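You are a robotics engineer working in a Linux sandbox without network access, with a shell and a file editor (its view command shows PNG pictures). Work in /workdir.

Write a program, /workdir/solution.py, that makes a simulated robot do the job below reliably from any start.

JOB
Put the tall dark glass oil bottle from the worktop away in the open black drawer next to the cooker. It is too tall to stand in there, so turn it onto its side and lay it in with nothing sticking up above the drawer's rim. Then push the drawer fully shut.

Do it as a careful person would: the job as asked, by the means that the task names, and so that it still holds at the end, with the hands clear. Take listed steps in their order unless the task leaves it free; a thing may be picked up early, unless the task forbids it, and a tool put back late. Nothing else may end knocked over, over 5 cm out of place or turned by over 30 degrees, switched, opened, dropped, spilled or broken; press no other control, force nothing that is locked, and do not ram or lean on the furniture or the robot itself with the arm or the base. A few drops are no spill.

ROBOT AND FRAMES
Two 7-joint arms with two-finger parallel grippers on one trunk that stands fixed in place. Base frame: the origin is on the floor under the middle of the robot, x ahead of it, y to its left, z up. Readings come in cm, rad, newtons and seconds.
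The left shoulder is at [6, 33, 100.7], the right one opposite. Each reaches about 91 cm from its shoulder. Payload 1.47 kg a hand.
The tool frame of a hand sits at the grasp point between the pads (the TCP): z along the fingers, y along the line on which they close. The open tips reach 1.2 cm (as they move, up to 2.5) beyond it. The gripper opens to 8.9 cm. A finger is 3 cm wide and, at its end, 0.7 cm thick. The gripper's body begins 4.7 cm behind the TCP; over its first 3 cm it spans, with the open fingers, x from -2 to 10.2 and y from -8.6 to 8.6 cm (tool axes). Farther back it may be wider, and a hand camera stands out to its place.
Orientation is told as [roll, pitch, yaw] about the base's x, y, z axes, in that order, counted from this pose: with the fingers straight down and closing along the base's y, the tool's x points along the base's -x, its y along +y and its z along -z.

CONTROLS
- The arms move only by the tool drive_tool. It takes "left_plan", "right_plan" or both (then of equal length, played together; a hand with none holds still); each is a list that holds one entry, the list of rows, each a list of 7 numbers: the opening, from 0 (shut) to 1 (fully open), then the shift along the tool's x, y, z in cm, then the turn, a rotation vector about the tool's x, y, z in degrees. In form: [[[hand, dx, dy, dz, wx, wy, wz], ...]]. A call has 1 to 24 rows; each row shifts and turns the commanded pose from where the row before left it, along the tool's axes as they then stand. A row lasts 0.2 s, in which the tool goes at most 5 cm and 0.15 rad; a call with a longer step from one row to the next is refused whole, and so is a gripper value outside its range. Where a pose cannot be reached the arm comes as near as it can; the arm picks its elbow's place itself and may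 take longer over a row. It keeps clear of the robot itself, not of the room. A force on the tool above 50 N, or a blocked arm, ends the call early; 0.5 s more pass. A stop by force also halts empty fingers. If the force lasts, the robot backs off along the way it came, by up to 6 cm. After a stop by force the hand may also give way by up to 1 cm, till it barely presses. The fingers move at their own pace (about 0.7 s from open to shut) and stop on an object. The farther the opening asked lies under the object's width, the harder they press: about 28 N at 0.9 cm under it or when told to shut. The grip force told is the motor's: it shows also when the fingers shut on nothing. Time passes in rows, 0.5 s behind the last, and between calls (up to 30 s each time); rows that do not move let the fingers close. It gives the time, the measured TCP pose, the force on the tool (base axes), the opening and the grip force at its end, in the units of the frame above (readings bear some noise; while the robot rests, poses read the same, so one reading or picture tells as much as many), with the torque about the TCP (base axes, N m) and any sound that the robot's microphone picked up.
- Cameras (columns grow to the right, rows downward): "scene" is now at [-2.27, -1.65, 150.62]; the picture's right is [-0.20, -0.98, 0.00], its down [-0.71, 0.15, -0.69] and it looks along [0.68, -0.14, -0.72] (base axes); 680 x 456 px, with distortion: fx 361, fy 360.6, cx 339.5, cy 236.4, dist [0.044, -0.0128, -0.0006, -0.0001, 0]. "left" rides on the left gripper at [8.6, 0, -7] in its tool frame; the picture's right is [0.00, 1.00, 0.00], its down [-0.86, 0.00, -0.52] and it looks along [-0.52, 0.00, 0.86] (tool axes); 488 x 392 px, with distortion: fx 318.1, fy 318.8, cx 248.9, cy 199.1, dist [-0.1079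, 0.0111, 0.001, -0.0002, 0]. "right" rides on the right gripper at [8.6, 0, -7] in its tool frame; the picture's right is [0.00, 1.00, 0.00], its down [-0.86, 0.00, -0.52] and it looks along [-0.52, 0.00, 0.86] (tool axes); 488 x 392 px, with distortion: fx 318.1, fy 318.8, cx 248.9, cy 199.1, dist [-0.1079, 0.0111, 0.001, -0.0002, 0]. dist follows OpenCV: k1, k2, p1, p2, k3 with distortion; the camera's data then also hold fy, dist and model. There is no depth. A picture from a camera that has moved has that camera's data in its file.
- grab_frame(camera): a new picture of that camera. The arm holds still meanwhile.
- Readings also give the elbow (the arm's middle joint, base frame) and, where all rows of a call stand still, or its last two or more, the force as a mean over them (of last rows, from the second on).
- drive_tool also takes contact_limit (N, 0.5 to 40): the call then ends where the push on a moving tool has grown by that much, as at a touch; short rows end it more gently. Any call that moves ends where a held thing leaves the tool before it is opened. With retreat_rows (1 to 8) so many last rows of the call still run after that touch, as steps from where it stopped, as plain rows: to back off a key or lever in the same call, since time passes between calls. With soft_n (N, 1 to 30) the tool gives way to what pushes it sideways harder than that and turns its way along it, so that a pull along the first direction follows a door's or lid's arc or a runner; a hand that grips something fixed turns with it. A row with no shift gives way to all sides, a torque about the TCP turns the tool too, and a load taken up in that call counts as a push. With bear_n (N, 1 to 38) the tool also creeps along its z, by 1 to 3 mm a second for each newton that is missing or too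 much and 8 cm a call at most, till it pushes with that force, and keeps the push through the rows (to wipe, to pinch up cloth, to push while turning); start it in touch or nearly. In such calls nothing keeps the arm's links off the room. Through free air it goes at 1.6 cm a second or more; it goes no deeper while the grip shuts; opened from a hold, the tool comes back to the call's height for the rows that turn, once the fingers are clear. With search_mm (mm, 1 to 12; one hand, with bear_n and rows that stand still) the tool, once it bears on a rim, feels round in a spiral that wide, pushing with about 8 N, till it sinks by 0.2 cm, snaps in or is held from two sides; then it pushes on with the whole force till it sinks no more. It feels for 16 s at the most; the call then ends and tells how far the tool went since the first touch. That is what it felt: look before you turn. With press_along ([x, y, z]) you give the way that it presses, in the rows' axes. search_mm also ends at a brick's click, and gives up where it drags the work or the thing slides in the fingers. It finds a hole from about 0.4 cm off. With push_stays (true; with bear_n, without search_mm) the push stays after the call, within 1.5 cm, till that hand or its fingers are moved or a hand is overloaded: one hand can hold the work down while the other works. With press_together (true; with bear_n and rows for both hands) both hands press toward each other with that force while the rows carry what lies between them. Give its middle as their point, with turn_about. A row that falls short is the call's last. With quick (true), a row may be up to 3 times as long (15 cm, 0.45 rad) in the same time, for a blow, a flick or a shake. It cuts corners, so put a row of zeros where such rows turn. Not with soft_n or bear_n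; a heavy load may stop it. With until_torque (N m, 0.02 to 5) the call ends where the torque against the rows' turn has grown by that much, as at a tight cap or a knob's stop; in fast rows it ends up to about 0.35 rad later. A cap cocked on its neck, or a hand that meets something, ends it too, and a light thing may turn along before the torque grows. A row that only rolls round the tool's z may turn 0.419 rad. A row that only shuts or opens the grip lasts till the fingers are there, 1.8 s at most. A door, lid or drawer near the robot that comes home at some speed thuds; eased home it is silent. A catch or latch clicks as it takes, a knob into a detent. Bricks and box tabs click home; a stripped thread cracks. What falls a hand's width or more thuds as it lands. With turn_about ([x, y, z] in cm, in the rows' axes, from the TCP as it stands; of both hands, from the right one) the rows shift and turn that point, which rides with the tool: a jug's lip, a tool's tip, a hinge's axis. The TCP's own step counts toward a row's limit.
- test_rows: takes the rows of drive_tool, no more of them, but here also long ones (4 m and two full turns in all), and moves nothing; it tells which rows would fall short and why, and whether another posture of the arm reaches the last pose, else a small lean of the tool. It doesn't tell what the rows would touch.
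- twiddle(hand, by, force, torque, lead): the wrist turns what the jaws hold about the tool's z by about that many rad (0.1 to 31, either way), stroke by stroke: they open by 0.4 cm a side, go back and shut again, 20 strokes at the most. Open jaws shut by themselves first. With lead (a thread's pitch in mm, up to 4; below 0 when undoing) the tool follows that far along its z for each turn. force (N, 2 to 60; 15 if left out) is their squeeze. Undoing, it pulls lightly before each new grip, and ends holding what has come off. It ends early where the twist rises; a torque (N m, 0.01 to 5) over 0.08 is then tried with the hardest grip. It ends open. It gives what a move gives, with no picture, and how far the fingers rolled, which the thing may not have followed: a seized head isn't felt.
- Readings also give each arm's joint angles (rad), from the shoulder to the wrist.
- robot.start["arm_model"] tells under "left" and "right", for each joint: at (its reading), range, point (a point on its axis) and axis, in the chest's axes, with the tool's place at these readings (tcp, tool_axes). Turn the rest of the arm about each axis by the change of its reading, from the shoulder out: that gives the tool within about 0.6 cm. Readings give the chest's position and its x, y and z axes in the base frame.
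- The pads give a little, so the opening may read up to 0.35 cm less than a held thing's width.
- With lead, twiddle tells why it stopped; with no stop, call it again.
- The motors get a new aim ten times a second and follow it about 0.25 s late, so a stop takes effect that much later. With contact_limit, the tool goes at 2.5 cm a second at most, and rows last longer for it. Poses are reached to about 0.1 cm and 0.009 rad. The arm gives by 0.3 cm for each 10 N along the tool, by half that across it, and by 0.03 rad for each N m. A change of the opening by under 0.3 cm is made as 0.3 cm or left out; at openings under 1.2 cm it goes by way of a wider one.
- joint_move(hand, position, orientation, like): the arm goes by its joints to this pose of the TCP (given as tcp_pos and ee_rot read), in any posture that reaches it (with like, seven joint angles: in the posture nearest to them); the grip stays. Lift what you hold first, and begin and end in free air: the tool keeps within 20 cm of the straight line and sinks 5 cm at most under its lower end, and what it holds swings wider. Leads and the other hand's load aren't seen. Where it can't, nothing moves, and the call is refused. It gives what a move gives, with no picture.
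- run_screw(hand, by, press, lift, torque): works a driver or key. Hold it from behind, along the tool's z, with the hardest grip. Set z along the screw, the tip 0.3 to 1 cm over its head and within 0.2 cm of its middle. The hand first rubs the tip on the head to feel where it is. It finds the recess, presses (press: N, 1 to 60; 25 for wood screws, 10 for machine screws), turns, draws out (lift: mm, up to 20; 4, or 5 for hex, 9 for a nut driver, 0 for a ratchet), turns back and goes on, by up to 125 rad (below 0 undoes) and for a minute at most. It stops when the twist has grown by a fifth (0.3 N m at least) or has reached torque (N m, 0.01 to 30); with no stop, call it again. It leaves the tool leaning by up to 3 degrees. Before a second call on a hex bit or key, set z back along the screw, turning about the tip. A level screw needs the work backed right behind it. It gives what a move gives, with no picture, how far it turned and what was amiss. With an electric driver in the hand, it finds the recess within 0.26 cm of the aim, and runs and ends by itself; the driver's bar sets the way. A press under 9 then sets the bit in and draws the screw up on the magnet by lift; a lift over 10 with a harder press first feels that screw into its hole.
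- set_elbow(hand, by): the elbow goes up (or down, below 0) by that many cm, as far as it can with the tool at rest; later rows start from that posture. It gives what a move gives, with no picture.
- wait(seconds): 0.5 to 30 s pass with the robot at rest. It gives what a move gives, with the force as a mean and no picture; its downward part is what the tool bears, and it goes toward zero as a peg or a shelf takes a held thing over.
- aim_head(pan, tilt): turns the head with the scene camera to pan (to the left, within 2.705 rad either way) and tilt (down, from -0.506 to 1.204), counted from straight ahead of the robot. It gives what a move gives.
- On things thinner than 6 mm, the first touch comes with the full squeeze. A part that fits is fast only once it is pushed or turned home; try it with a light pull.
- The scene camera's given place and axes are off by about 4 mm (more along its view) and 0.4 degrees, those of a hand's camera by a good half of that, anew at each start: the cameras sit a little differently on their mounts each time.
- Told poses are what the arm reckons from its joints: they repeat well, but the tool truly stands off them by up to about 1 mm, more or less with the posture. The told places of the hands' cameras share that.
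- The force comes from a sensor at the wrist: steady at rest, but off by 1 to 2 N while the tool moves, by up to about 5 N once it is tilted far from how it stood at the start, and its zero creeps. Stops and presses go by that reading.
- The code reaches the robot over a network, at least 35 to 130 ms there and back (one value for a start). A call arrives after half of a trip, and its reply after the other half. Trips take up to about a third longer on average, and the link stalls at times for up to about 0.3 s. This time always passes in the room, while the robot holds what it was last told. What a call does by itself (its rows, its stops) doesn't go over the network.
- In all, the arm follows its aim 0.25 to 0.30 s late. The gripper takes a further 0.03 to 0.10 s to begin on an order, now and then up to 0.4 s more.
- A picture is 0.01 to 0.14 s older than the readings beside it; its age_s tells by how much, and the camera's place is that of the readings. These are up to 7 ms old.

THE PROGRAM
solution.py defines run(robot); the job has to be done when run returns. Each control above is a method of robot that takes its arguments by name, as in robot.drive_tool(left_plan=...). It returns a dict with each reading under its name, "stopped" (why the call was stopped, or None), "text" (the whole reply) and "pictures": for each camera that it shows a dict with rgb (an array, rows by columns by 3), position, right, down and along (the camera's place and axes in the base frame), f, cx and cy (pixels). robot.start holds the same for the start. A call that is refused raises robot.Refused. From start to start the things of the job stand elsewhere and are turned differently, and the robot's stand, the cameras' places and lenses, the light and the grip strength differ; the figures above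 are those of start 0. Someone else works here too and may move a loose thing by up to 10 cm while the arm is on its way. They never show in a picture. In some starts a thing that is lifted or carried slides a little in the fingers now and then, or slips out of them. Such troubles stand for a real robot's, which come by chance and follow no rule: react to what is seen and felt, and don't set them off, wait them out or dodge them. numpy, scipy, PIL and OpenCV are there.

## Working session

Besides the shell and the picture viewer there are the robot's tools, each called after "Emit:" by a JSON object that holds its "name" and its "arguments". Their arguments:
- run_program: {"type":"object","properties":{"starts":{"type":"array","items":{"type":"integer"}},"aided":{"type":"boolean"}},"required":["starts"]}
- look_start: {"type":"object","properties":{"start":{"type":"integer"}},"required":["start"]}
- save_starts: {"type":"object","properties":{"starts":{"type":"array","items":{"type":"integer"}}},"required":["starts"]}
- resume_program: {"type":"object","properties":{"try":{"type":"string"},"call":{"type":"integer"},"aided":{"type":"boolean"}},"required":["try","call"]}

Start 0 reads:
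time_s: 0.0
left_tcp_pos: [29.46, 12.62, 127.16]
left_ee_rot: [0.0, 0.0, 0.0]
left_force: [0.0, 0.0, 0.0]
left_torque: [0.0, 0.0, 0.0]
left_gripper_width: 8.87
left_finger_force: 0.0
left_joint angles: [0.735, -0.318, -0.012, 1.447, -0.005, 2.012, -2.421]
left_elbow: [2.91, 35.9, 130.2]
right_tcp_pos: [35.43, -16.57, 120.4]
right_ee_rot: [-0.003, 0.0, 0.002]
right_force: [0.0, 0.0, 0.0]
right_torque: [0.0, 0.0, 0.0]
right_gripper_width: 8.87
right_finger_force: 0.2
right_joint angles: [1.203, -0.428, -0.464, 1.705, -0.195, 1.822, -2.417]
right_elbow: [5.42, -41.21, 129.3]
chest position: [0.0, 0.01, 100.7]
chest axes: [[1.0, 0.0002, 0.0], [-0.0002, 1.0, 0.0], [0.0, 0.0, 1.0]]
head pan, tilt: [-0.206, 0.81]
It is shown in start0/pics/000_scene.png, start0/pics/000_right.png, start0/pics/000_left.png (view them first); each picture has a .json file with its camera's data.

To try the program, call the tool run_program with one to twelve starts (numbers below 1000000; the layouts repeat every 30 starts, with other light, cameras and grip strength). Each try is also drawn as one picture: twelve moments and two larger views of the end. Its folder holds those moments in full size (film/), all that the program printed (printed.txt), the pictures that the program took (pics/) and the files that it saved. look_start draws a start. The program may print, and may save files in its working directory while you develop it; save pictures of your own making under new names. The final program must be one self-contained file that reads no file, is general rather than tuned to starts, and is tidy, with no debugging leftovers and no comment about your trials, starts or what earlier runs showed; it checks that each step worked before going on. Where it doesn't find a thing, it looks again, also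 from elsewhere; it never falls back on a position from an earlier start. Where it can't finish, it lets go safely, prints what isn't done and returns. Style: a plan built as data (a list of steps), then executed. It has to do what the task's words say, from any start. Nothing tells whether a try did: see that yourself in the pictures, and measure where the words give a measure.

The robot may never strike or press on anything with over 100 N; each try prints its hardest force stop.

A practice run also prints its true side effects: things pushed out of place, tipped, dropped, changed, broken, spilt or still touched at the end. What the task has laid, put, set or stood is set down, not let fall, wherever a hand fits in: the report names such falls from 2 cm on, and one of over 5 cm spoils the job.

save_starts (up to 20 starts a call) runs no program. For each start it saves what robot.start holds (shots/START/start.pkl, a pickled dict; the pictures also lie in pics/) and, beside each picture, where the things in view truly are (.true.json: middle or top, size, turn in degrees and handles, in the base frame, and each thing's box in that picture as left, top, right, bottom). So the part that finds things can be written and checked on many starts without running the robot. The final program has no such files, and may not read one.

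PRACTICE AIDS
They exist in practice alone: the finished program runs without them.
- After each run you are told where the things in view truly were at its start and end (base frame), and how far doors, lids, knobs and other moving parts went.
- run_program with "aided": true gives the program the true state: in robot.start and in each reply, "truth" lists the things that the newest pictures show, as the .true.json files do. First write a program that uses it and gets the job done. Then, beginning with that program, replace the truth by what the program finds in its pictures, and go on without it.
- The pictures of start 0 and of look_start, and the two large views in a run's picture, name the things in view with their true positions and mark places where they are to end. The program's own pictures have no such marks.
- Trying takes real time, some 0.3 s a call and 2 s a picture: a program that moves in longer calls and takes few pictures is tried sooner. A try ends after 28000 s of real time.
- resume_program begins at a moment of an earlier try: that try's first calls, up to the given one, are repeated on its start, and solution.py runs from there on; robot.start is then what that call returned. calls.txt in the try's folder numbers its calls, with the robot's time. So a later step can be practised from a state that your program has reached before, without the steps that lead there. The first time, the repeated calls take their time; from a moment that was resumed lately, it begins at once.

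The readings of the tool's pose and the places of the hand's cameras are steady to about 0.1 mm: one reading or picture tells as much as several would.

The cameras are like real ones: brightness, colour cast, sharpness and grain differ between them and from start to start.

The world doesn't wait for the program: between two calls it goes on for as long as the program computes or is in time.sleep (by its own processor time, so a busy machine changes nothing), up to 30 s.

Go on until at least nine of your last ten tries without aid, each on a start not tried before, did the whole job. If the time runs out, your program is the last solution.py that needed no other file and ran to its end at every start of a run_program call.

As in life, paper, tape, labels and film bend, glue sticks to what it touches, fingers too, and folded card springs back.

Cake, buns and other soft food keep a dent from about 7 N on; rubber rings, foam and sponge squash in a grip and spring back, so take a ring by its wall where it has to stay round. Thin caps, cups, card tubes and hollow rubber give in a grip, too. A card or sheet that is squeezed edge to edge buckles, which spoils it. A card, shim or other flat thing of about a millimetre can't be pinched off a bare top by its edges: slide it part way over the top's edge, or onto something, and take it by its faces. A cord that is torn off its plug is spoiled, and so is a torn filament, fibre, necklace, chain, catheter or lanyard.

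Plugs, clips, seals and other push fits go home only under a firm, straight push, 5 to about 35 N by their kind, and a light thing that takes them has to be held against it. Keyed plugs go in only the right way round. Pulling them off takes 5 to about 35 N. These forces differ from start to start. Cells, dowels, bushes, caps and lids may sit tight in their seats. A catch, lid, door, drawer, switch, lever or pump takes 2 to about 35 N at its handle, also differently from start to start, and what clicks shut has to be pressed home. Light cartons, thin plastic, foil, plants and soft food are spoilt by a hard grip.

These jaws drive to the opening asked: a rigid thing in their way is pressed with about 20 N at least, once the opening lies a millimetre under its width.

```bash
cd /workdir; ls -laR . | head -50; cat start0/pics/*.json; nproc; free -g; python3 -c "import cv2, scipy, numpy; print(cv2.__version__, scipy.__version__, numpy.__version__)"
```

```text
.:
total 16
drwxr-xr-x  4 agent agent 4096 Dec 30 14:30 .
drwxr-xr-x 22 root  root  4096 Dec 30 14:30 ..
drwxr-xr-x  2 agent agent 4096 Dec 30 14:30 pics
drwxr-xr-x  3 agent agent 4096 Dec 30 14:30 start0

./pics:
total 8
drwxr-xr-x 2 agent agent 4096 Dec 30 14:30 .
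drwxr-xr-x 4 agent agent 4096 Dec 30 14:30 ..

./start0:
total 12
drwxr-xr-x 3 agent agent 4096 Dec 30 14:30 .
drwxr-xr-x 4 agent agent 4096 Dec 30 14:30 ..
drwxr-xr-x 2 agent agent 4096 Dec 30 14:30 pics

./start0/pics:
total 912
drwxr-xr-x 2 agent agent   4096 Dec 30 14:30 .
drwxr-xr-x 3 agent agent   4096 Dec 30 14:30 ..
-rw-r--r-- 1 agent agent    270 Jan  1  1970 000_left.json
-rw-r--r-- 1 agent agent 234549 Jan  1  1970 000_left.png
-rw-r--r-- 1 agent agent    274 Jan  1  1970 000_right.json
-rw-r--r-- 1 agent agent 286935 Jan  1  1970 000_right.png
-rw-r--r-- 1 agent agent    275 Jan  1  1970 000_scene.json
-rw-r--r-- 1 agent agent 384967 Jan  1  1970 000_scene.png
{"position": [20.97, 12.67, 134.1], "right": [-0.0002, 1.0, -0.0003], "down": [0.8554, 0.0003, 0.518], "along": [0.518, -0.0001, -0.8554], "f": 318.1, "cx": 248.9, "cy": 199.1, "fy": 318.8, "dist": [-0.1079, 0.0111, 0.001, -0.0002, 0], "model": "radial", "age_s": 0.013}{"position": [26.86, -16.52, 127.42], "right": [-0.0024, 1.0, -0.0044], "down": [0.8563, 0.0043, 0.5164], "along": [0.5164, -0.0026, -0.8563], "f": 318.1, "cx": 248.9, "cy": 199.1, "fy": 318.8, "dist": [-0.1079, 0.0111, 0.001, -0.0002, 0], "model": "radial", "age_s": 0.015}{"position": [-2.27, -1.65, 150.62], "right": [-0.2039, -0.979, 0.0], "down": [-0.7085, 0.1476, -0.6901], "along": [0.6756, -0.1407, -0.7237], "f": 361.0, "cx": 339.5, "cy": 236.4, "fy": 360.6, "dist": [0.044, -0.0128, -0.0006, -0.0001, 0], "model": "radial", "age_s": 0.014}2
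               total        used        free      shared  buff/cache   available
Mem:               3           0           3           0           0           3
Swap:              0           0           0
4.12.0 1.16.1 2.3.5
```

View /workdir/start0/pics/000_scene.png

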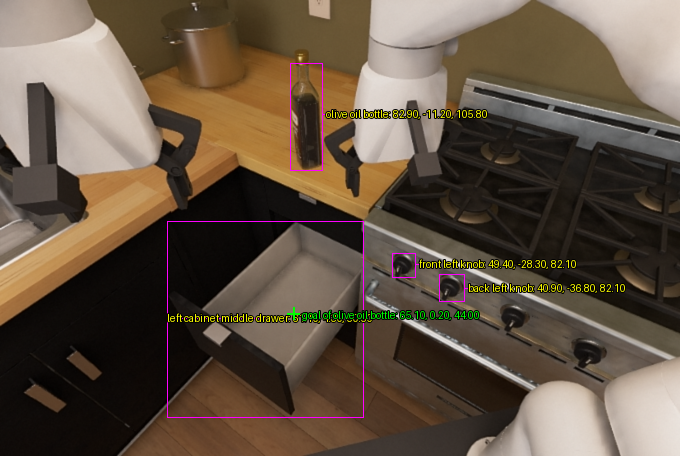

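View /workdir/start0/pics/000_right.png

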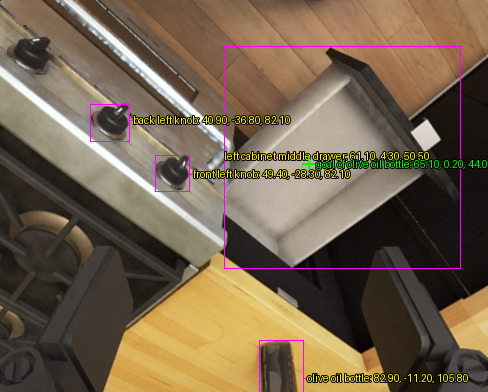

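View /workdir/start0/pics/000_left.png

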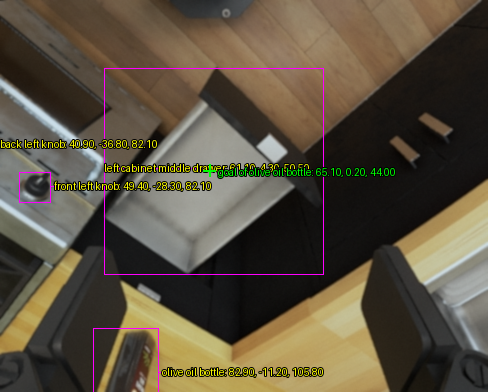

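Emit:
{"name": "save_starts", "arguments": {"starts": [0,1,2,3,4,5,6,7,8,9,10,11,12,13,14,15,16,17,18,19]}}

```text
shots/0: start.pkl, pics/000_scene.true.json, pics/000_right.true.json, pics/000_left.true.json
shots/1: start.pkl, pics/000_scene.true.json, pics/000_right.true.json, pics/000_left.true.json
shots/2: start.pkl, pics/000_scene.true.json, pics/000_right.true.json, pics/000_left.true.json
shots/3: start.pkl, pics/000_scene.true.json, pics/000_right.true.json, pics/000_left.true.json
shots/4: start.pkl, pics/000_scene.true.json, pics/000_right.true.json, pics/000_left.true.json
shots/5: start.pkl, pics/000_scene.true.json, pics/000_right.true.json, pics/000_left.true.json
shots/6: start.pkl, pics/000_scene.true.json, pics/000_right.true.json, pics/000_left.true.json
shots/7: start.pkl, pics/000_scene.true.json, pics/000_right.true.json, pics/000_left.true.json
shots/8: start.pkl, pics/000_scene.true.json, pics/000_right.true.json, pics/000_left.true.json
shots/9: start.pkl, pics/000_scene.true.json, pics/000_right.true.json, pics/000_left.true.json
shots/10: start.pkl, pics/000_scene.true.json, pics/000_right.true.json, pics/000_left.true.json
shots/11: start.pkl, pics/000_scene.true.json, pics/000_right.true.json, pics/000_left.true.json
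shots/12: start.pkl, pics/000_scene.true.json, pics/000_right.true.json, pics/000_left.true.json
shots/13: start.pkl, pics/000_scene.true.json, pics/000_right.true.json, pics/000_left.true.json
shots/14: start.pkl, pics/000_scene.true.json, pics/000_right.true.json, pics/000_left.true.json
shots/15: start.pkl, pics/000_scene.true.json, pics/000_right.true.json, pics/000_left.true.json
shots/16: start.pkl, pics/000_scene.true.json, pics/000_right.true.json, pics/000_left.true.json
shots/17: start.pkl, pics/000_scene.true.json, pics/000_right.true.json, pics/000_left.true.json
shots/18: start.pkl, pics/000_scene.true.json, pics/000_right.true.json, pics/000_left.true.json
shots/19: start.pkl, pics/000_scene.true.json, pics/000_right.true.json, pics/000_left.true.json
```

```bash
cd /workdir; ls shots/0 shots/0/pics; cat shots/0/pics/000_scene.true.json; echo; python3 -c "
import pickle
s=pickle.load(open('shots/0/start.pkl','rb'))
for k,v in s.items():
    if k=='pictures':
        for c,p in v.items(): print(c,{a:(b if a!='rgb' else b.shape) for a,b in p.items()})
    else: print(k,':',v)
"
```

```text
shots/0:
pics
start.pkl

shots/0/pics:
000_left.json
000_left.png
000_left.true.json
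000_right.json
000_right.png
000_right.true.json
000_scene.json
000_scene.png
000_scene.true.json
{"time_s": 0.0, "things": [{"name": "olive oil bottle", "centre": [82.9, -11.2, 105.8], "size": [6.2, 6.2, 28.8], "yaw": -169.0, "tilt": 0, "foot_top_z": [91.4, 120.2], "box": [290, 63, 322, 170]}, {"name": "left cabinet middle drawer", "centre": [61.1, 4.3, 50.5], "handles": [[46.1, 19.2, 69.6]], "moves": "slides", "axis": [-0.71, 0.71, 0.0], "now": 40.0, "shut_open": [0.0, 42.0], "box": [167, 221, 363, 417]}, {"name": "front left knob", "centre": [49.4, -28.3, 82.1], "handles": [[48.9, -27.8, 82.1]], "moves": "turns", "axis": [-0.71, 0.71, 0.0], "pivot": [50.4, -29.3, 82.1], "now": 0.0, "shut_open": [0.0, 160.0], "box": [392, 253, 415, 277]}, {"name": "back left knob", "centre": [40.9, -36.8, 82.1], "handles": [[40.4, -36.3, 82.1]], "moves": "turns", "axis": [-0.71, 0.71, 0.0], "pivot": [41.9, -37.8, 82.1], "now": 0.0, "shut_open": [0.0, 160.0], "box": [439, 274, 464, 301]}]}
stopped : None
text : time_s: 0.0
left_tcp_pos: [29.46, 12.62, 127.16]
left_ee_rot: [0.0, 0.0, 0.0]
left_force: [0.0, 0.0, 0.0]
left_torque: [0.0, 0.0, 0.0]
left_gripper_width: 8.87
left_finger_force: 0.0
left_joint angles: [0.735, -0.318, -0.012, 1.447, -0.005, 2.012, -2.421]
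left_elbow: [2.91, 35.9, 130.2]
right_tcp_pos: [35.43, -16.57, 120.4]
right_ee_rot: [-0.003, 0.0, 0.002]
right_force: [0.0, 0.0, 0.0]
right_torque: [0.0, 0.0, 0.0]
right_gripper_width: 8.87
right_finger_force: 0.2
right_joint angles: [1.203, -0.428, -0.464, 1.705, -0.195, 1.822, -2.417]
right_elbow: [5.42, -41.21, 129.3]
chest position: [0.0, 0.01, 100.7]
chest axes: [[1.0, 0.0002, 0.0], [-0.0002, 1.0, 0.0], [0.0, 0.0, 1.0]]
head pan, tilt: [-0.206, 0.81]
time_s : 0.0
left_tcp_pos : [29.46, 12.62, 127.16]
left_ee_rot : [0.0, 0.0, 0.0]
left_force : [0.0, 0.0, 0.0]
left_torque : [0.0, 0.0, 0.0]
left_gripper_width : 8.87
left_finger_force : 0.0
left_joint angles : [0.735, -0.318, -0.012, 1.447, -0.005, 2.012, -2.421]
left_elbow : [2.91, 35.9, 130.2]
right_tcp_pos : [35.43, -16.57, 120.4]
right_ee_rot : [-0.003, 0.0, 0.002]
right_force : [0.0, 0.0, 0.0]
right_torque : [0.0, 0.0, 0.0]
right_gripper_width : 8.87
right_finger_force : 0.2
right_joint angles : [1.203, -0.428, -0.464, 1.705, -0.195, 1.822, -2.417]
right_elbow : [5.42, -41.21, 129.3]
chest position : [0.0, 0.01, 100.7]
chest axes : [[1.0, 0.0002, 0.0], [-0.0002, 1.0, 0.0], [0.0, 0.0, 1.0]]
head pan, tilt : [-0.206, 0.81]
scene {'position': array([ -2.27,  -1.65, 150.62]), 'right': array([-0.2039, -0.979 ,  0.    ]), 'down': array([-0.7085,  0.1476, -0.6901]), 'along': array([ 0.6756, -0.1407, -0.7237]), 'f': 361.0, 'cx': 339.5, 'cy': 236.4, 'fy': 360.6, 'dist': array([ 0.044 , -0.0128, -0.0006, -0.0001,  0.    ]), 'model': 'radial', 'age_s': 0.014, 'rgb': (456, 680, 3)}
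right {'position': array([ 26.86, -16.52, 127.42]), 'right': array([-0.0024,  1.    , -0.0044]), 'down': array([0.8563, 0.0043, 0.5164]), 'along': array([ 0.5164, -0.0026, -0.8563]), 'f': 318.1, 'cx': 248.9, 'cy': 199.1, 'fy': 318.8, 'dist': array([-0.1079,  0.0111,  0.001 , -0.0002,  0.    ]), 'model': 'radial', 'age_s': 0.015, 'rgb': (392, 488, 3)}
left {'position': array([ 20.97,  12.67, 134.1 ]), 'right': array([-2.e-04,  1.e+00, -3.e-04]), 'down': array([8.554e-01, 3.000e-04, 5.180e-01]), 'along': array([ 5.180e-01, -1.000e-04, -8.554e-01]), 'f': 318.1, 'cx': 248.9, 'cy': 199.1, 'fy': 318.8, 'dist': array([-0.1079,  0.0111,  0.001 , -0.0002,  0.    ]), 'model': 'radial', 'age_s': 0.013, 'rgb': (392, 488, 3)}
arm_model : {'left': {'at': [0.73409, -0.31835, -0.01222, 1.44758, -0.00454, 2.01167, -2.4213], 'range': [[-3.05433, 3.05433], [-2.02458, 2.05949], [-3.05433, 3.05433], [-0.05236, 3.15905], [-3.05433, 3.05433], [-1.65806, 3.10669], [-3.05433, 3.05433]], 'point': [[6.0, 33.0, 0.0], [6.0, 33.0, 0.0], [-0.81, 39.15, 27.83], [2.93, 35.85, 29.47], [23.73, 17.63, 51.11], [23.73, 17.63, 51.11], [29.45, 12.61, 41.42]], 'axis': [[0.0, 0.0, -1.0], [0.6699, 0.7424, 0.0], [0.2324, -0.2097, -0.9497], [0.6613, 0.7501, -0.0038], [-0.6793, 0.5966, -0.4273], [0.6598, 0.7514, 0.0003], [-0.0006, 0.0002, 1.0]], 'slides': [False, False, False, False, False, False, False], 'tcp': [29.46, 12.61, 26.44], 'tool_axes': [[-1.0, 0.0003, -0.0006], [0.0003, 1.0, -0.0002], [0.0006, -0.0002, -1.0]]}, 'right': {'at': [1.20236, -0.42795, -0.46496, 1.70519, -0.19583, 1.82247, -2.41815], 'range': [[-3.05433, 3.05433], [-2.02458, 2.05949], [-3.05433, 3.05433], [-0.05236, 3.15905], [-3.05433, 3.05433], [-1.65806, 3.10669], [-3.05433, 3.05433]], 'point': [[6.0, -33.0, 0.0], [6.0, -33.0, 0.0], [1.62,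 -44.34, 26.66], [5.35, -41.21, 28.6], [29.77, -21.52, 44.39], [29.77, -21.52, 44.39], [35.45, -16.52, 34.67]], 'axis': [[0.0, 0.0, 1.0], [-0.9329, 0.3602, 0.0], [-0.1495, -0.3872, 0.9098], [-0.6869, 0.7026, 0.1861], [0.7249, 0.6436, 0.2458], [-0.6634, 0.7482, -0.0026], [-0.0008, -0.0042, -1.0]], 'slides': [False, False, False, False, False, False, False], 'tcp': [35.44, -16.58, 19.69], 'tool_axes': [[-1.0, -0.0019, 0.0008], [-0.0019, 1.0, -0.0042], [-0.0008, -0.0042, -1.0]]}}
```

Emit:
{"name": "save_starts", "arguments": {"starts": [20,21,22,23,24,25,26,27,28,29]}}

```text
shots/20: start.pkl, pics/000_scene.true.json, pics/000_right.true.json, pics/000_left.true.json
shots/21: start.pkl, pics/000_scene.true.json, pics/000_right.true.json, pics/000_left.true.json
shots/22: start.pkl, pics/000_scene.true.json, pics/000_right.true.json, pics/000_left.true.json
shots/23: start.pkl, pics/000_scene.true.json, pics/000_right.true.json, pics/000_left.true.json
shots/24: start.pkl, pics/000_scene.true.json, pics/000_right.true.json, pics/000_left.true.json
shots/25: start.pkl, pics/000_scene.true.json, pics/000_right.true.json, pics/000_left.true.json
shots/26: start.pkl, pics/000_scene.true.json, pics/000_right.true.json, pics/000_left.true.json
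shots/27: start.pkl, pics/000_scene.true.json, pics/000_right.true.json, pics/000_left.true.json
shots/28: start.pkl, pics/000_scene.true.json, pics/000_right.true.json, pics/000_left.true.json
shots/29: start.pkl, pics/000_scene.true.json, pics/000_right.true.json, pics/000_left.true.json
```

```bash
cd /workdir; python3 -c "
import pickle,json,numpy as np
from PIL import Image
for i in range(30):
    s=pickle.load(open(f'shots/{i}/start.pkl','rb'))
    th={}
    for c in ['scene','left','right']:
        for t in json.load(open(f'shots/{i}/pics/000_{c}.true.json'))['things']: th.setdefault(t['name'],t)
    b=th.get('olive oil bottle'); d=th.get('left cabinet middle drawer')
    print(i,'B',b and (b['centre'],b['size'],b['foot_top_z']),'D',d and (d['centre'],d['handles'],d['axis'],d['now']), s['head pan, tilt'], s['chest position'], [n for n in th if n not in ('olive oil bottle','left cabinet middle drawer','front left knob','back left knob')])
    print('    ',s['left_tcp_pos'],s['right_tcp_pos'],s['pictures']['scene']['rgb'].shape,s['pictures']['scene']['f'],s['pictures']['left']['f'])
for k in range(3):
    W=Image.new('RGB',(680*3,456*4))
    for j in range(10):
        W.paste(Image.open(f'shots/{k*10+j}/pics/000_scene.png'),(680*(j%3),456*(j//3)))
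    W.save(f'/tmp/m{k}.png')
"
```

```text
0 B ([82.9, -11.2, 105.8], [6.2, 6.2, 28.8], [91.4, 120.2]) D ([61.1, 4.3, 50.5], [[46.1, 19.2, 69.6]], [-0.71, 0.71, 0.0], 40.0) [-0.206, 0.81] [0.0, 0.01, 100.7] []
     [29.46, 12.62, 127.16] [35.43, -16.57, 120.4] (456, 680, 3) 361.0 318.1
1 B ([76.1, -16.0, 105.8], [6.2, 6.2, 28.8], [91.4, 120.2]) D ([57.5, 0.7, 50.5], [[42.6, 15.7, 69.6]], [-0.71, 0.71, 0.0], 40.0) [0.199, 0.848] [0.0, -0.01, 100.7] ['lid']
     [35.74, 15.79, 125.42] [35.28, -16.97, 122.02] (456, 680, 3) 331.3 318.1
2 B ([85.5, -3.3, 105.8], [6.2, 6.2, 28.8], [91.4, 120.2]) D ([61.1, 4.3, 50.5], [[46.1, 19.2, 69.6]], [-0.71, 0.71, 0.0], 40.0) [0.012, 0.798] [0.0, -0.0, 100.7] []
     [34.91, 17.79, 127.06] [29.02, -13.57, 127.76] (456, 680, 3) 304.4 318.1
3 B ([85.5, -11.5, 105.8], [6.2, 6.2, 28.8], [91.4, 120.2]) D ([64.6, 7.8, 50.5], [[49.7, 22.8, 69.6]], [-0.71, 0.71, 0.0], 40.0) [0.375, 0.92] [0.01, 0.0, 100.7] ['pan grate']
     [36.77, 13.44, 120.23] [28.16, -52.28, 129.84] (456, 680, 3) 262.8 318.1
4 B ([72.3, -23.7, 105.8], [6.2, 6.2, 28.8], [91.4, 120.2]) D ([61.1, 4.3, 50.5], [[46.1, 19.2, 69.6]], [-0.71, 0.71, 0.0], 40.0) [0.024, 0.84] [0.01, 0.0, 100.72] ['pan grate', 'back right knob', 'oven dial']
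     [30.58, 9.43, 125.2] [33.81, -61.78, 122.75] (456, 680, 3) 315.3 318.1
5 B ([72.1, -20.5, 105.8], [6.2, 6.2, 28.8], [91.4, 120.2]) D ([46.9, -9.9, 50.5], [[32.0, 5.1, 69.6]], [-0.71, 0.71, 0.0], 40.0) [0.019, 0.88] [0.01, 0.01, 100.7] ['lid']
     [38.06, 9.2, 118.97] [32.02, -22.49, 123.56] (456, 680, 3) 348.4 318.1
6 B ([73.7, -23.2, 105.8], [6.2, 6.2, 28.8], [91.4, 120.2]) D ([61.1, 4.3, 50.5], [[46.1, 19.2, 69.6]], [-0.71, 0.71, 0.0], 40.0) [0.124, 0.831] [0.0, 0.01, 100.71] ['lid']
     [29.65, 12.17, 128.54] [34.89, -17.64, 120.0] (456, 680, 3) 358.5 318.1
7 B ([92.6, -12.9, 105.8], [6.2, 6.2, 28.8], [91.4, 120.2]) D ([57.5, 0.7, 50.5], [[42.6, 15.7, 69.6]], [-0.71, 0.71, 0.0], 40.0) [0.016, 0.885] [-0.0, -0.01, 100.72] []
     [35.53, 16.32, 119.19] [28.28, -14.98, 129.42] (456, 680, 3) 334.4 318.1
8 B ([88.2, -0.7, 105.8], [6.2, 6.2, 28.8], [91.4, 120.2]) D ([64.6, 7.8, 50.5], [[49.7, 22.8, 69.6]], [-0.71, 0.71, 0.0], 40.0) [0.251, 0.932] [-0.0, -0.0, 100.68] []
     [33.23, 20.76, 125.28] [37.49, -11.5, 119.19] (456, 680, 3) 257.1 318.1
9 B ([79.1, -32.7, 105.8], [6.2, 6.2, 28.8], [91.4, 120.2]) D ([64.6, 0.7, 50.5], [[49.7, 15.7, 69.6]], [-0.71, 0.71, 0.0], 40.0) [-0.023, 0.838] [-0.01, -0.01, 100.7] []
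     [36.68, 13.73, 125.19] [33.72, -19.83, 119.98] (456, 680, 3) 286.2 318.1
10 B ([83.8, -25.1, 105.8], [6.2, 6.2, 28.8], [91.4, 120.2]) D ([61.1, 4.3, 50.5], [[46.1, 19.2, 69.6]], [-0.71, 0.71, 0.0], 40.0) [0.234, 0.815] [0.01, -0.0, 100.71] ['pan grate']
     [37.39, 11.66, 124.15] [34.23, -18.95, 118.97] (456, 680, 3) 294.2 318.1
11 B ([83.8, -15.2, 105.8], [6.2, 6.2, 28.8], [91.4, 120.2]) D ([64.6, 0.7, 50.5], [[49.7, 15.7, 69.6]], [-0.71, 0.71, 0.0], 40.0) [0.021, 0.768] [-0.0, -0.0, 100.7] []
     [30.81, 8.75, 127.94] [33.34, -20.59, 119.5] (456, 680, 3) 314.7 318.1
12 B ([89.8, -20.5, 105.8], [6.2, 6.2, 28.8], [91.4, 120.2]) D ([61.1, 4.3, 50.5], [[46.1, 19.2, 69.6]], [-0.71, 0.71, 0.0], 40.0) [0.061, 0.888] [-0.0, -0.0, 100.7] []
     [37.15, 12.34, 123.15] [34.77, -18.02, 119.76] (456, 680, 3) 305.3 318.1
13 B ([80.5, -17.9, 105.8], [6.2, 6.2, 28.8], [91.4, 120.2]) D ([64.6, 0.7, 50.5], [[49.7, 15.7, 69.6]], [-0.71, 0.71, 0.0], 40.0) [0.091, 0.805] [-0.01, -0.01, 100.69] ['pan grate', 'back right knob', 'oven dial']
     [36.88, 13.09, 124.32] [26.13, -54.45, 124.63] (456, 680, 3) 268.3 318.1
14 B ([84.0, -20.5, 105.8], [6.2, 6.2, 28.8], [91.4, 120.2]) D ([64.6, 0.7, 50.5], [[49.7, 15.7, 69.6]], [-0.71, 0.71, 0.0], 40.0) [-0.047, 0.892] [-0.0, 0.01, 100.72] []
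     [36.33, 14.56, 120.88] [33.57, -20.12, 125.25] (456, 680, 3) 349.0 318.1
15 B ([91.9, -10.7, 105.8], [6.2, 6.2, 28.8], [91.4, 120.2]) D ([57.5, 0.7, 50.5], [[42.6, 15.7, 69.6]], [-0.71, 0.71, 0.0], 40.0) [0.187, 0.885] [0.01, -0.02, 100.7] []
     [30.94, 8.28, 129.3] [36.31, -14.62, 125.79] (456, 680, 3) 310.7 318.1
16 B ([85.8, -9.2, 105.8], [6.2, 6.2, 28.8], [91.4, 120.2]) D ([57.5, 0.7, 50.5], [[42.6, 15.7, 69.6]], [-0.71, 0.71, 0.0], 40.0) [0.197, 0.874] [-0.02, -0.01, 100.71] []
     [35.94, 15.48, 123.2] [34.82, -17.85, 121.72] (456, 680, 3) 347.5 318.1
17 B ([79.1, -11.0, 105.8], [6.2, 6.2, 28.8], [91.4, 120.2]) D ([64.6, 7.8, 50.5], [[49.7, 22.8, 69.6]], [-0.71, 0.71, 0.0], 40.0) [0.052, 0.745] [-0.0, -0.01, 100.71] []
     [35.29, 16.96, 125.71] [29.94, -11.48, 126.92] (456, 680, 3) 273.3 318.1
18 B ([87.1, -19.2, 105.8], [6.2, 6.2, 28.8], [91.4, 120.2]) D ([61.1, 4.3, 50.5], [[46.1, 19.2, 69.6]], [-0.71, 0.71, 0.0], 40.0) [-0.206, 0.822] [0.01, -0.01, 100.69] []
     [36.5, 14.02, 119.59] [36.07, -15.26, 121.37] (456, 680, 3) 262.0 318.1
19 B ([87.3, 0.0, 105.8], [6.2, 6.2, 28.8], [91.4, 120.2]) D ([61.1, 4.3, 50.5], [[46.1, 19.2, 69.6]], [-0.71, 0.71, 0.0], 40.0) [0.321, 0.862] [0.0, -0.0, 100.7] []
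     [35.07, 17.35, 126.38] [35.26, -16.99, 125.53] (456, 680, 3) 272.5 318.1
20 B ([85.6, -16.0, 105.8], [6.2, 6.2, 28.8], [91.4, 120.2]) D ([61.1, 4.3, 50.5], [[46.1, 19.2, 69.6]], [-0.71, 0.71, 0.0], 40.0) [0.236, 0.805] [-0.0, -0.01, 100.71] ['pan grate']
     [35.9, 15.64, 120.53] [27.05, -53.47, 129.16] (456, 680, 3) 286.1 318.1
21 B ([82.3, -15.8, 105.8], [6.2, 6.2, 28.8], [91.4, 120.2]) D ([61.1, 4.3, 50.5], [[46.1, 19.2, 69.6]], [-0.71, 0.71, 0.0], 40.0) [0.218, 0.848] [0.01, 0.01, 100.7] []
     [37.15, 12.45, 123.14] [35.62, -16.22, 119.95] (456, 680, 3) 354.4 318.1
22 B ([94.3, -18.9, 105.8], [6.2, 6.2, 28.8], [91.4, 120.2]) D ([61.1, -2.8, 50.5], [[46.1, 12.1, 69.6]], [-0.71, 0.71, 0.0], 40.0) [0.166, 0.843] [-0.01, -0.01, 100.72] []
     [30.46, 10.16, 126.18] [34.09, -19.18, 126.72] (456, 680, 3) 274.3 318.1
23 B ([87.3, -21.4, 105.8], [6.2, 6.2, 28.8], [91.4, 120.2]) D ([61.1, 4.3, 50.5], [[46.1, 19.2, 69.6]], [-0.71, 0.71, 0.0], 40.0) [-0.124, 0.778] [-0.01, -0.0, 100.71] ['pan grate']
     [30.77, 8.91, 128.15] [26.66, -53.87, 127.39] (456, 680, 3) 276.4 318.1
24 B ([81.5, -13.2, 105.8], [6.2, 6.2, 28.8], [91.4, 120.2]) D ([61.1, -2.8, 50.5], [[46.1, 12.1, 69.6]], [-0.71, 0.71, 0.0], 40.0) [-0.161, 0.817] [-0.0, -0.0, 100.71] ['pan grate']
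     [35.9, 15.58, 120.25] [25.68, -54.9, 128.73] (456, 680, 3) 349.8 318.1
25 B ([77.1, -20.2, 105.8], [6.2, 6.2, 28.8], [91.4, 120.2]) D ([64.6, 0.7, 50.5], [[49.7, 15.7, 69.6]], [-0.71, 0.71, 0.0], 40.0) [-0.209, 0.742] [0.0, -0.0, 100.68] []
     [30.05, 11.16, 125.61] [27.83, -15.89, 128.69] (456, 680, 3) 257.5 318.1
26 B ([74.8, -18.8, 105.8], [6.2, 6.2, 28.8], [91.4, 120.2]) D ([57.5, 0.7, 50.5], [[42.6, 15.7, 69.6]], [-0.71, 0.71, 0.0], 40.0) [-0.248, 0.841] [0.01, -0.0, 100.71] ['lid']
     [29.24, 13.06, 129.31] [33.44, -20.33, 125.37] (456, 680, 3) 326.2 318.1
27 B ([80.2, -26.4, 105.8], [6.2, 6.2, 28.8], [91.4, 120.2]) D ([61.1, 4.3, 50.5], [[46.1, 19.2, 69.6]], [-0.71, 0.71, 0.0], 40.0) [-0.037, 0.808] [0.02, 0.0, 100.7] ['pan grate', 'back right knob', 'oven dial']
     [36.89, 13.13, 119.78] [26.3, -54.25, 124.92] (456, 680, 3) 359.1 318.1
28 B ([80.1, -20.0, 105.8], [6.2, 6.2, 28.8], [91.4, 120.2]) D ([61.1, 4.3, 50.5], [[46.1, 19.2, 69.6]], [-0.71, 0.71, 0.0], 40.0) [0.162, 0.787] [-0.0, 0.0, 100.7] []
     [29.69, 11.98, 129.04] [35.16, -17.26, 122.03] (456, 680, 3) 260.2 318.1
29 B ([86.2, -23.8, 105.8], [6.2, 6.2, 28.8], [91.4, 120.2]) D ([61.1, 4.3, 50.5], [[46.1, 19.2, 69.6]], [-0.71, 0.71, 0.0], 40.0) [0.204, 0.974] [-0.01, -0.01, 100.73] []
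     [37.7, 10.59, 118.96] [34.9, -17.72, 124.71] (456, 680, 3) 279.3 318.1
```

View /tmp/m0.png

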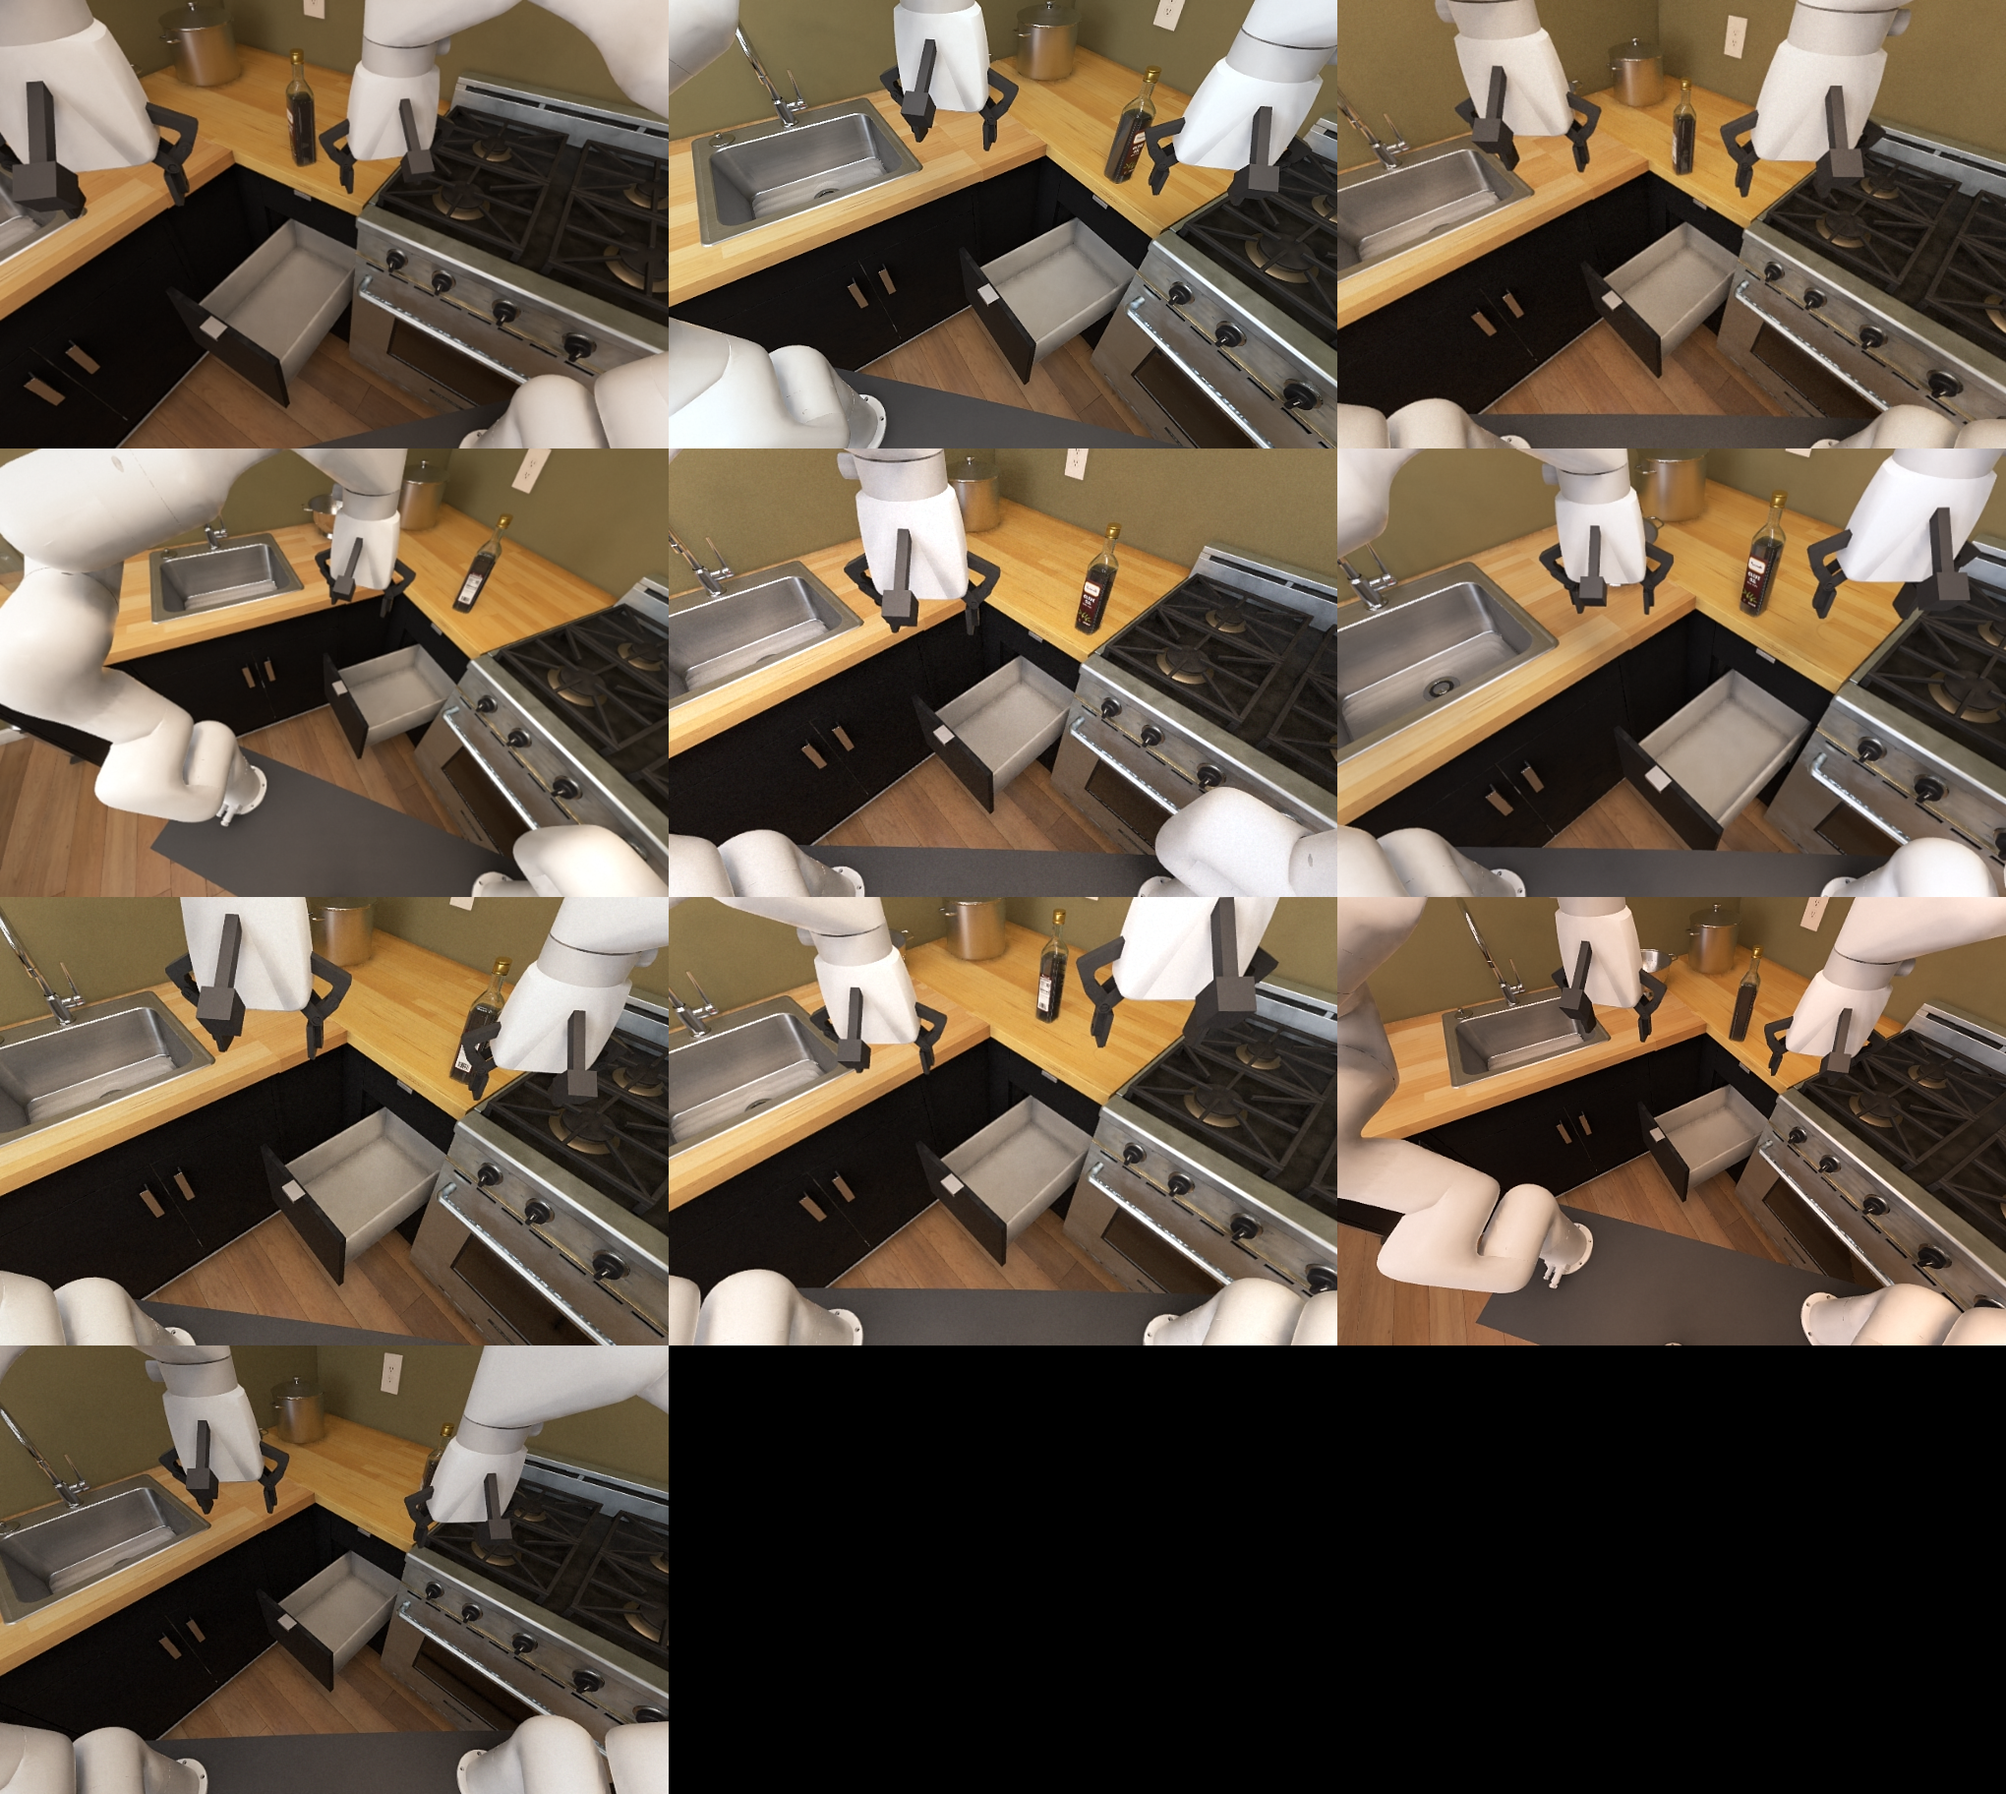

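```bash
mkdir -p /workdir/dev; cd /workdir/dev; cat > util.py <<'EOF'
import pickle, json, numpy as np, cv2
from PIL import Image
def start(i): return pickle.load(open(f'/workdir/shots/{i}/start.pkl','rb'))
def truth(i):
    th={}
    for c in ['scene','left','right']:
        for t in json.load(open(f'/workdir/shots/{i}/pics/000_{c}.true.json'))['things']: th.setdefault(t['name'],t)
    return th
def loadpic(path):
    p=json.load(open(path[:-4]+'.json'))
    p={k:(np.array(v) if isinstance(v,list) else v) for k,v in p.items()}
    p['rgb']=np.array(Image.open(path).convert('RGB'))
    return p
def K(p): return np.array([[p['f'],0,p['cx']],[0,p['fy'],p['cy']],[0,0,1.]])
def R(p): return np.array([p['right'],p['down'],p['along']],float)
def proj(p,X):
    X=np.asarray(X,float); c=(X-p['position'])@R(p).T
    x=c[...,0]/c[...,2]; y=c[...,1]/c[...,2]; k1,k2,p1,p2,k3=p['dist']
    r=x*x+y*y; g=1+k1*r+k2*r*r+k3*r**3
    return np.stack([p['f']*(x*g+2*p1*x*y+p2*(r+2*x*x))+p['cx'],p['fy']*(y*g+p1*(r+2*y*y)+2*p2*x*y)+p['cy']],-1)
def ray(p,uv):
    uv=np.asarray(uv,float).reshape(-1,1,2)
    n=cv2.undistortPoints(uv,K(p),np.asarray(p['dist'],float)).reshape(-1,2)
    d=np.c_[n,np.ones(len(n))]@R(p)
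    return d/np.linalg.norm(d,axis=1,keepdims=True)
def tri(obs):
    A=np.zeros((3,3));b=np.zeros(3)
    for o,d in obs:
        M=np.eye(3)-np.outer(d,d);A+=M;b+=M@o
    X=np.linalg.solve(A,b)
    return X,[round(float(np.linalg.norm(np.cross(X-o,d))),2) for o,d in obs]
def crop(img,box,s,gamma=1.0,grid=20):
    x0,y0,x1,y1=box
    c=img[y0:y1,x0:x1]
    c=(255*(c/255.)**gamma).astype(np.uint8)
    c=cv2.resize(c,None,fx=s,fy=s,interpolation=cv2.INTER_CUBIC)
    if grid:
      for x in range((x0//grid+1)*grid,x1,grid):
        X=int((x-x0+.5)*s); cv2.line(c,(X,0),(X,8),(0,255,0),1); cv2.putText(c,str(x),(X-12,20),0,.4,(0,255,0),1)
      for y in range((y0//grid+1)*grid,y1,grid):
        Y=int((y-y0+.5)*s); cv2.line(c,(0,Y),(8,Y),(0,255,0),1); cv2.putText(c,str(y),(10,Y+4),0,.4,(0,255,0),1)
    return c
def save(c,n): Image.fromarray(c).save(n)
EOF
python3 -c "
from util import *
s=start(0)
a=crop(s['pictures']['scene']['rgb'],(150,180,400,430),4,.5)
b=crop(s['pictures']['right']['rgb'],(220,30,470,280),4,.5)
save(np.hstack([a,b]),'/tmp/a.png')
ims=[]
for i in [0,1,4,5,7,3]:
    s=start(i);p=s['pictures']['scene'];t=truth(i)['olive oil bottle'];print(t['yaw'])
    c=np.array(t['centre']);u=proj(p,c).astype(int)
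    im=p['rgb'].copy()
    x0=u[0]-30;y0=max(0,u[1]-80)
    cc=crop(im,(x0,y0,x0+60,y0+150),6,.7,0)
    for z in [91.4,120.2]:
        q=(proj(p,[c[0],c[1],z])-[x0,y0]+.5)*6
        cv2.circle(cc,tuple(q.astype(int)),3,(0,255,0),-1)
    ims.append(cc)
save(np.hstack(ims),'/tmp/b.png')
"
```

```text
-169.0
-50.0
-134.0
-135.0
49.0
75.0
```

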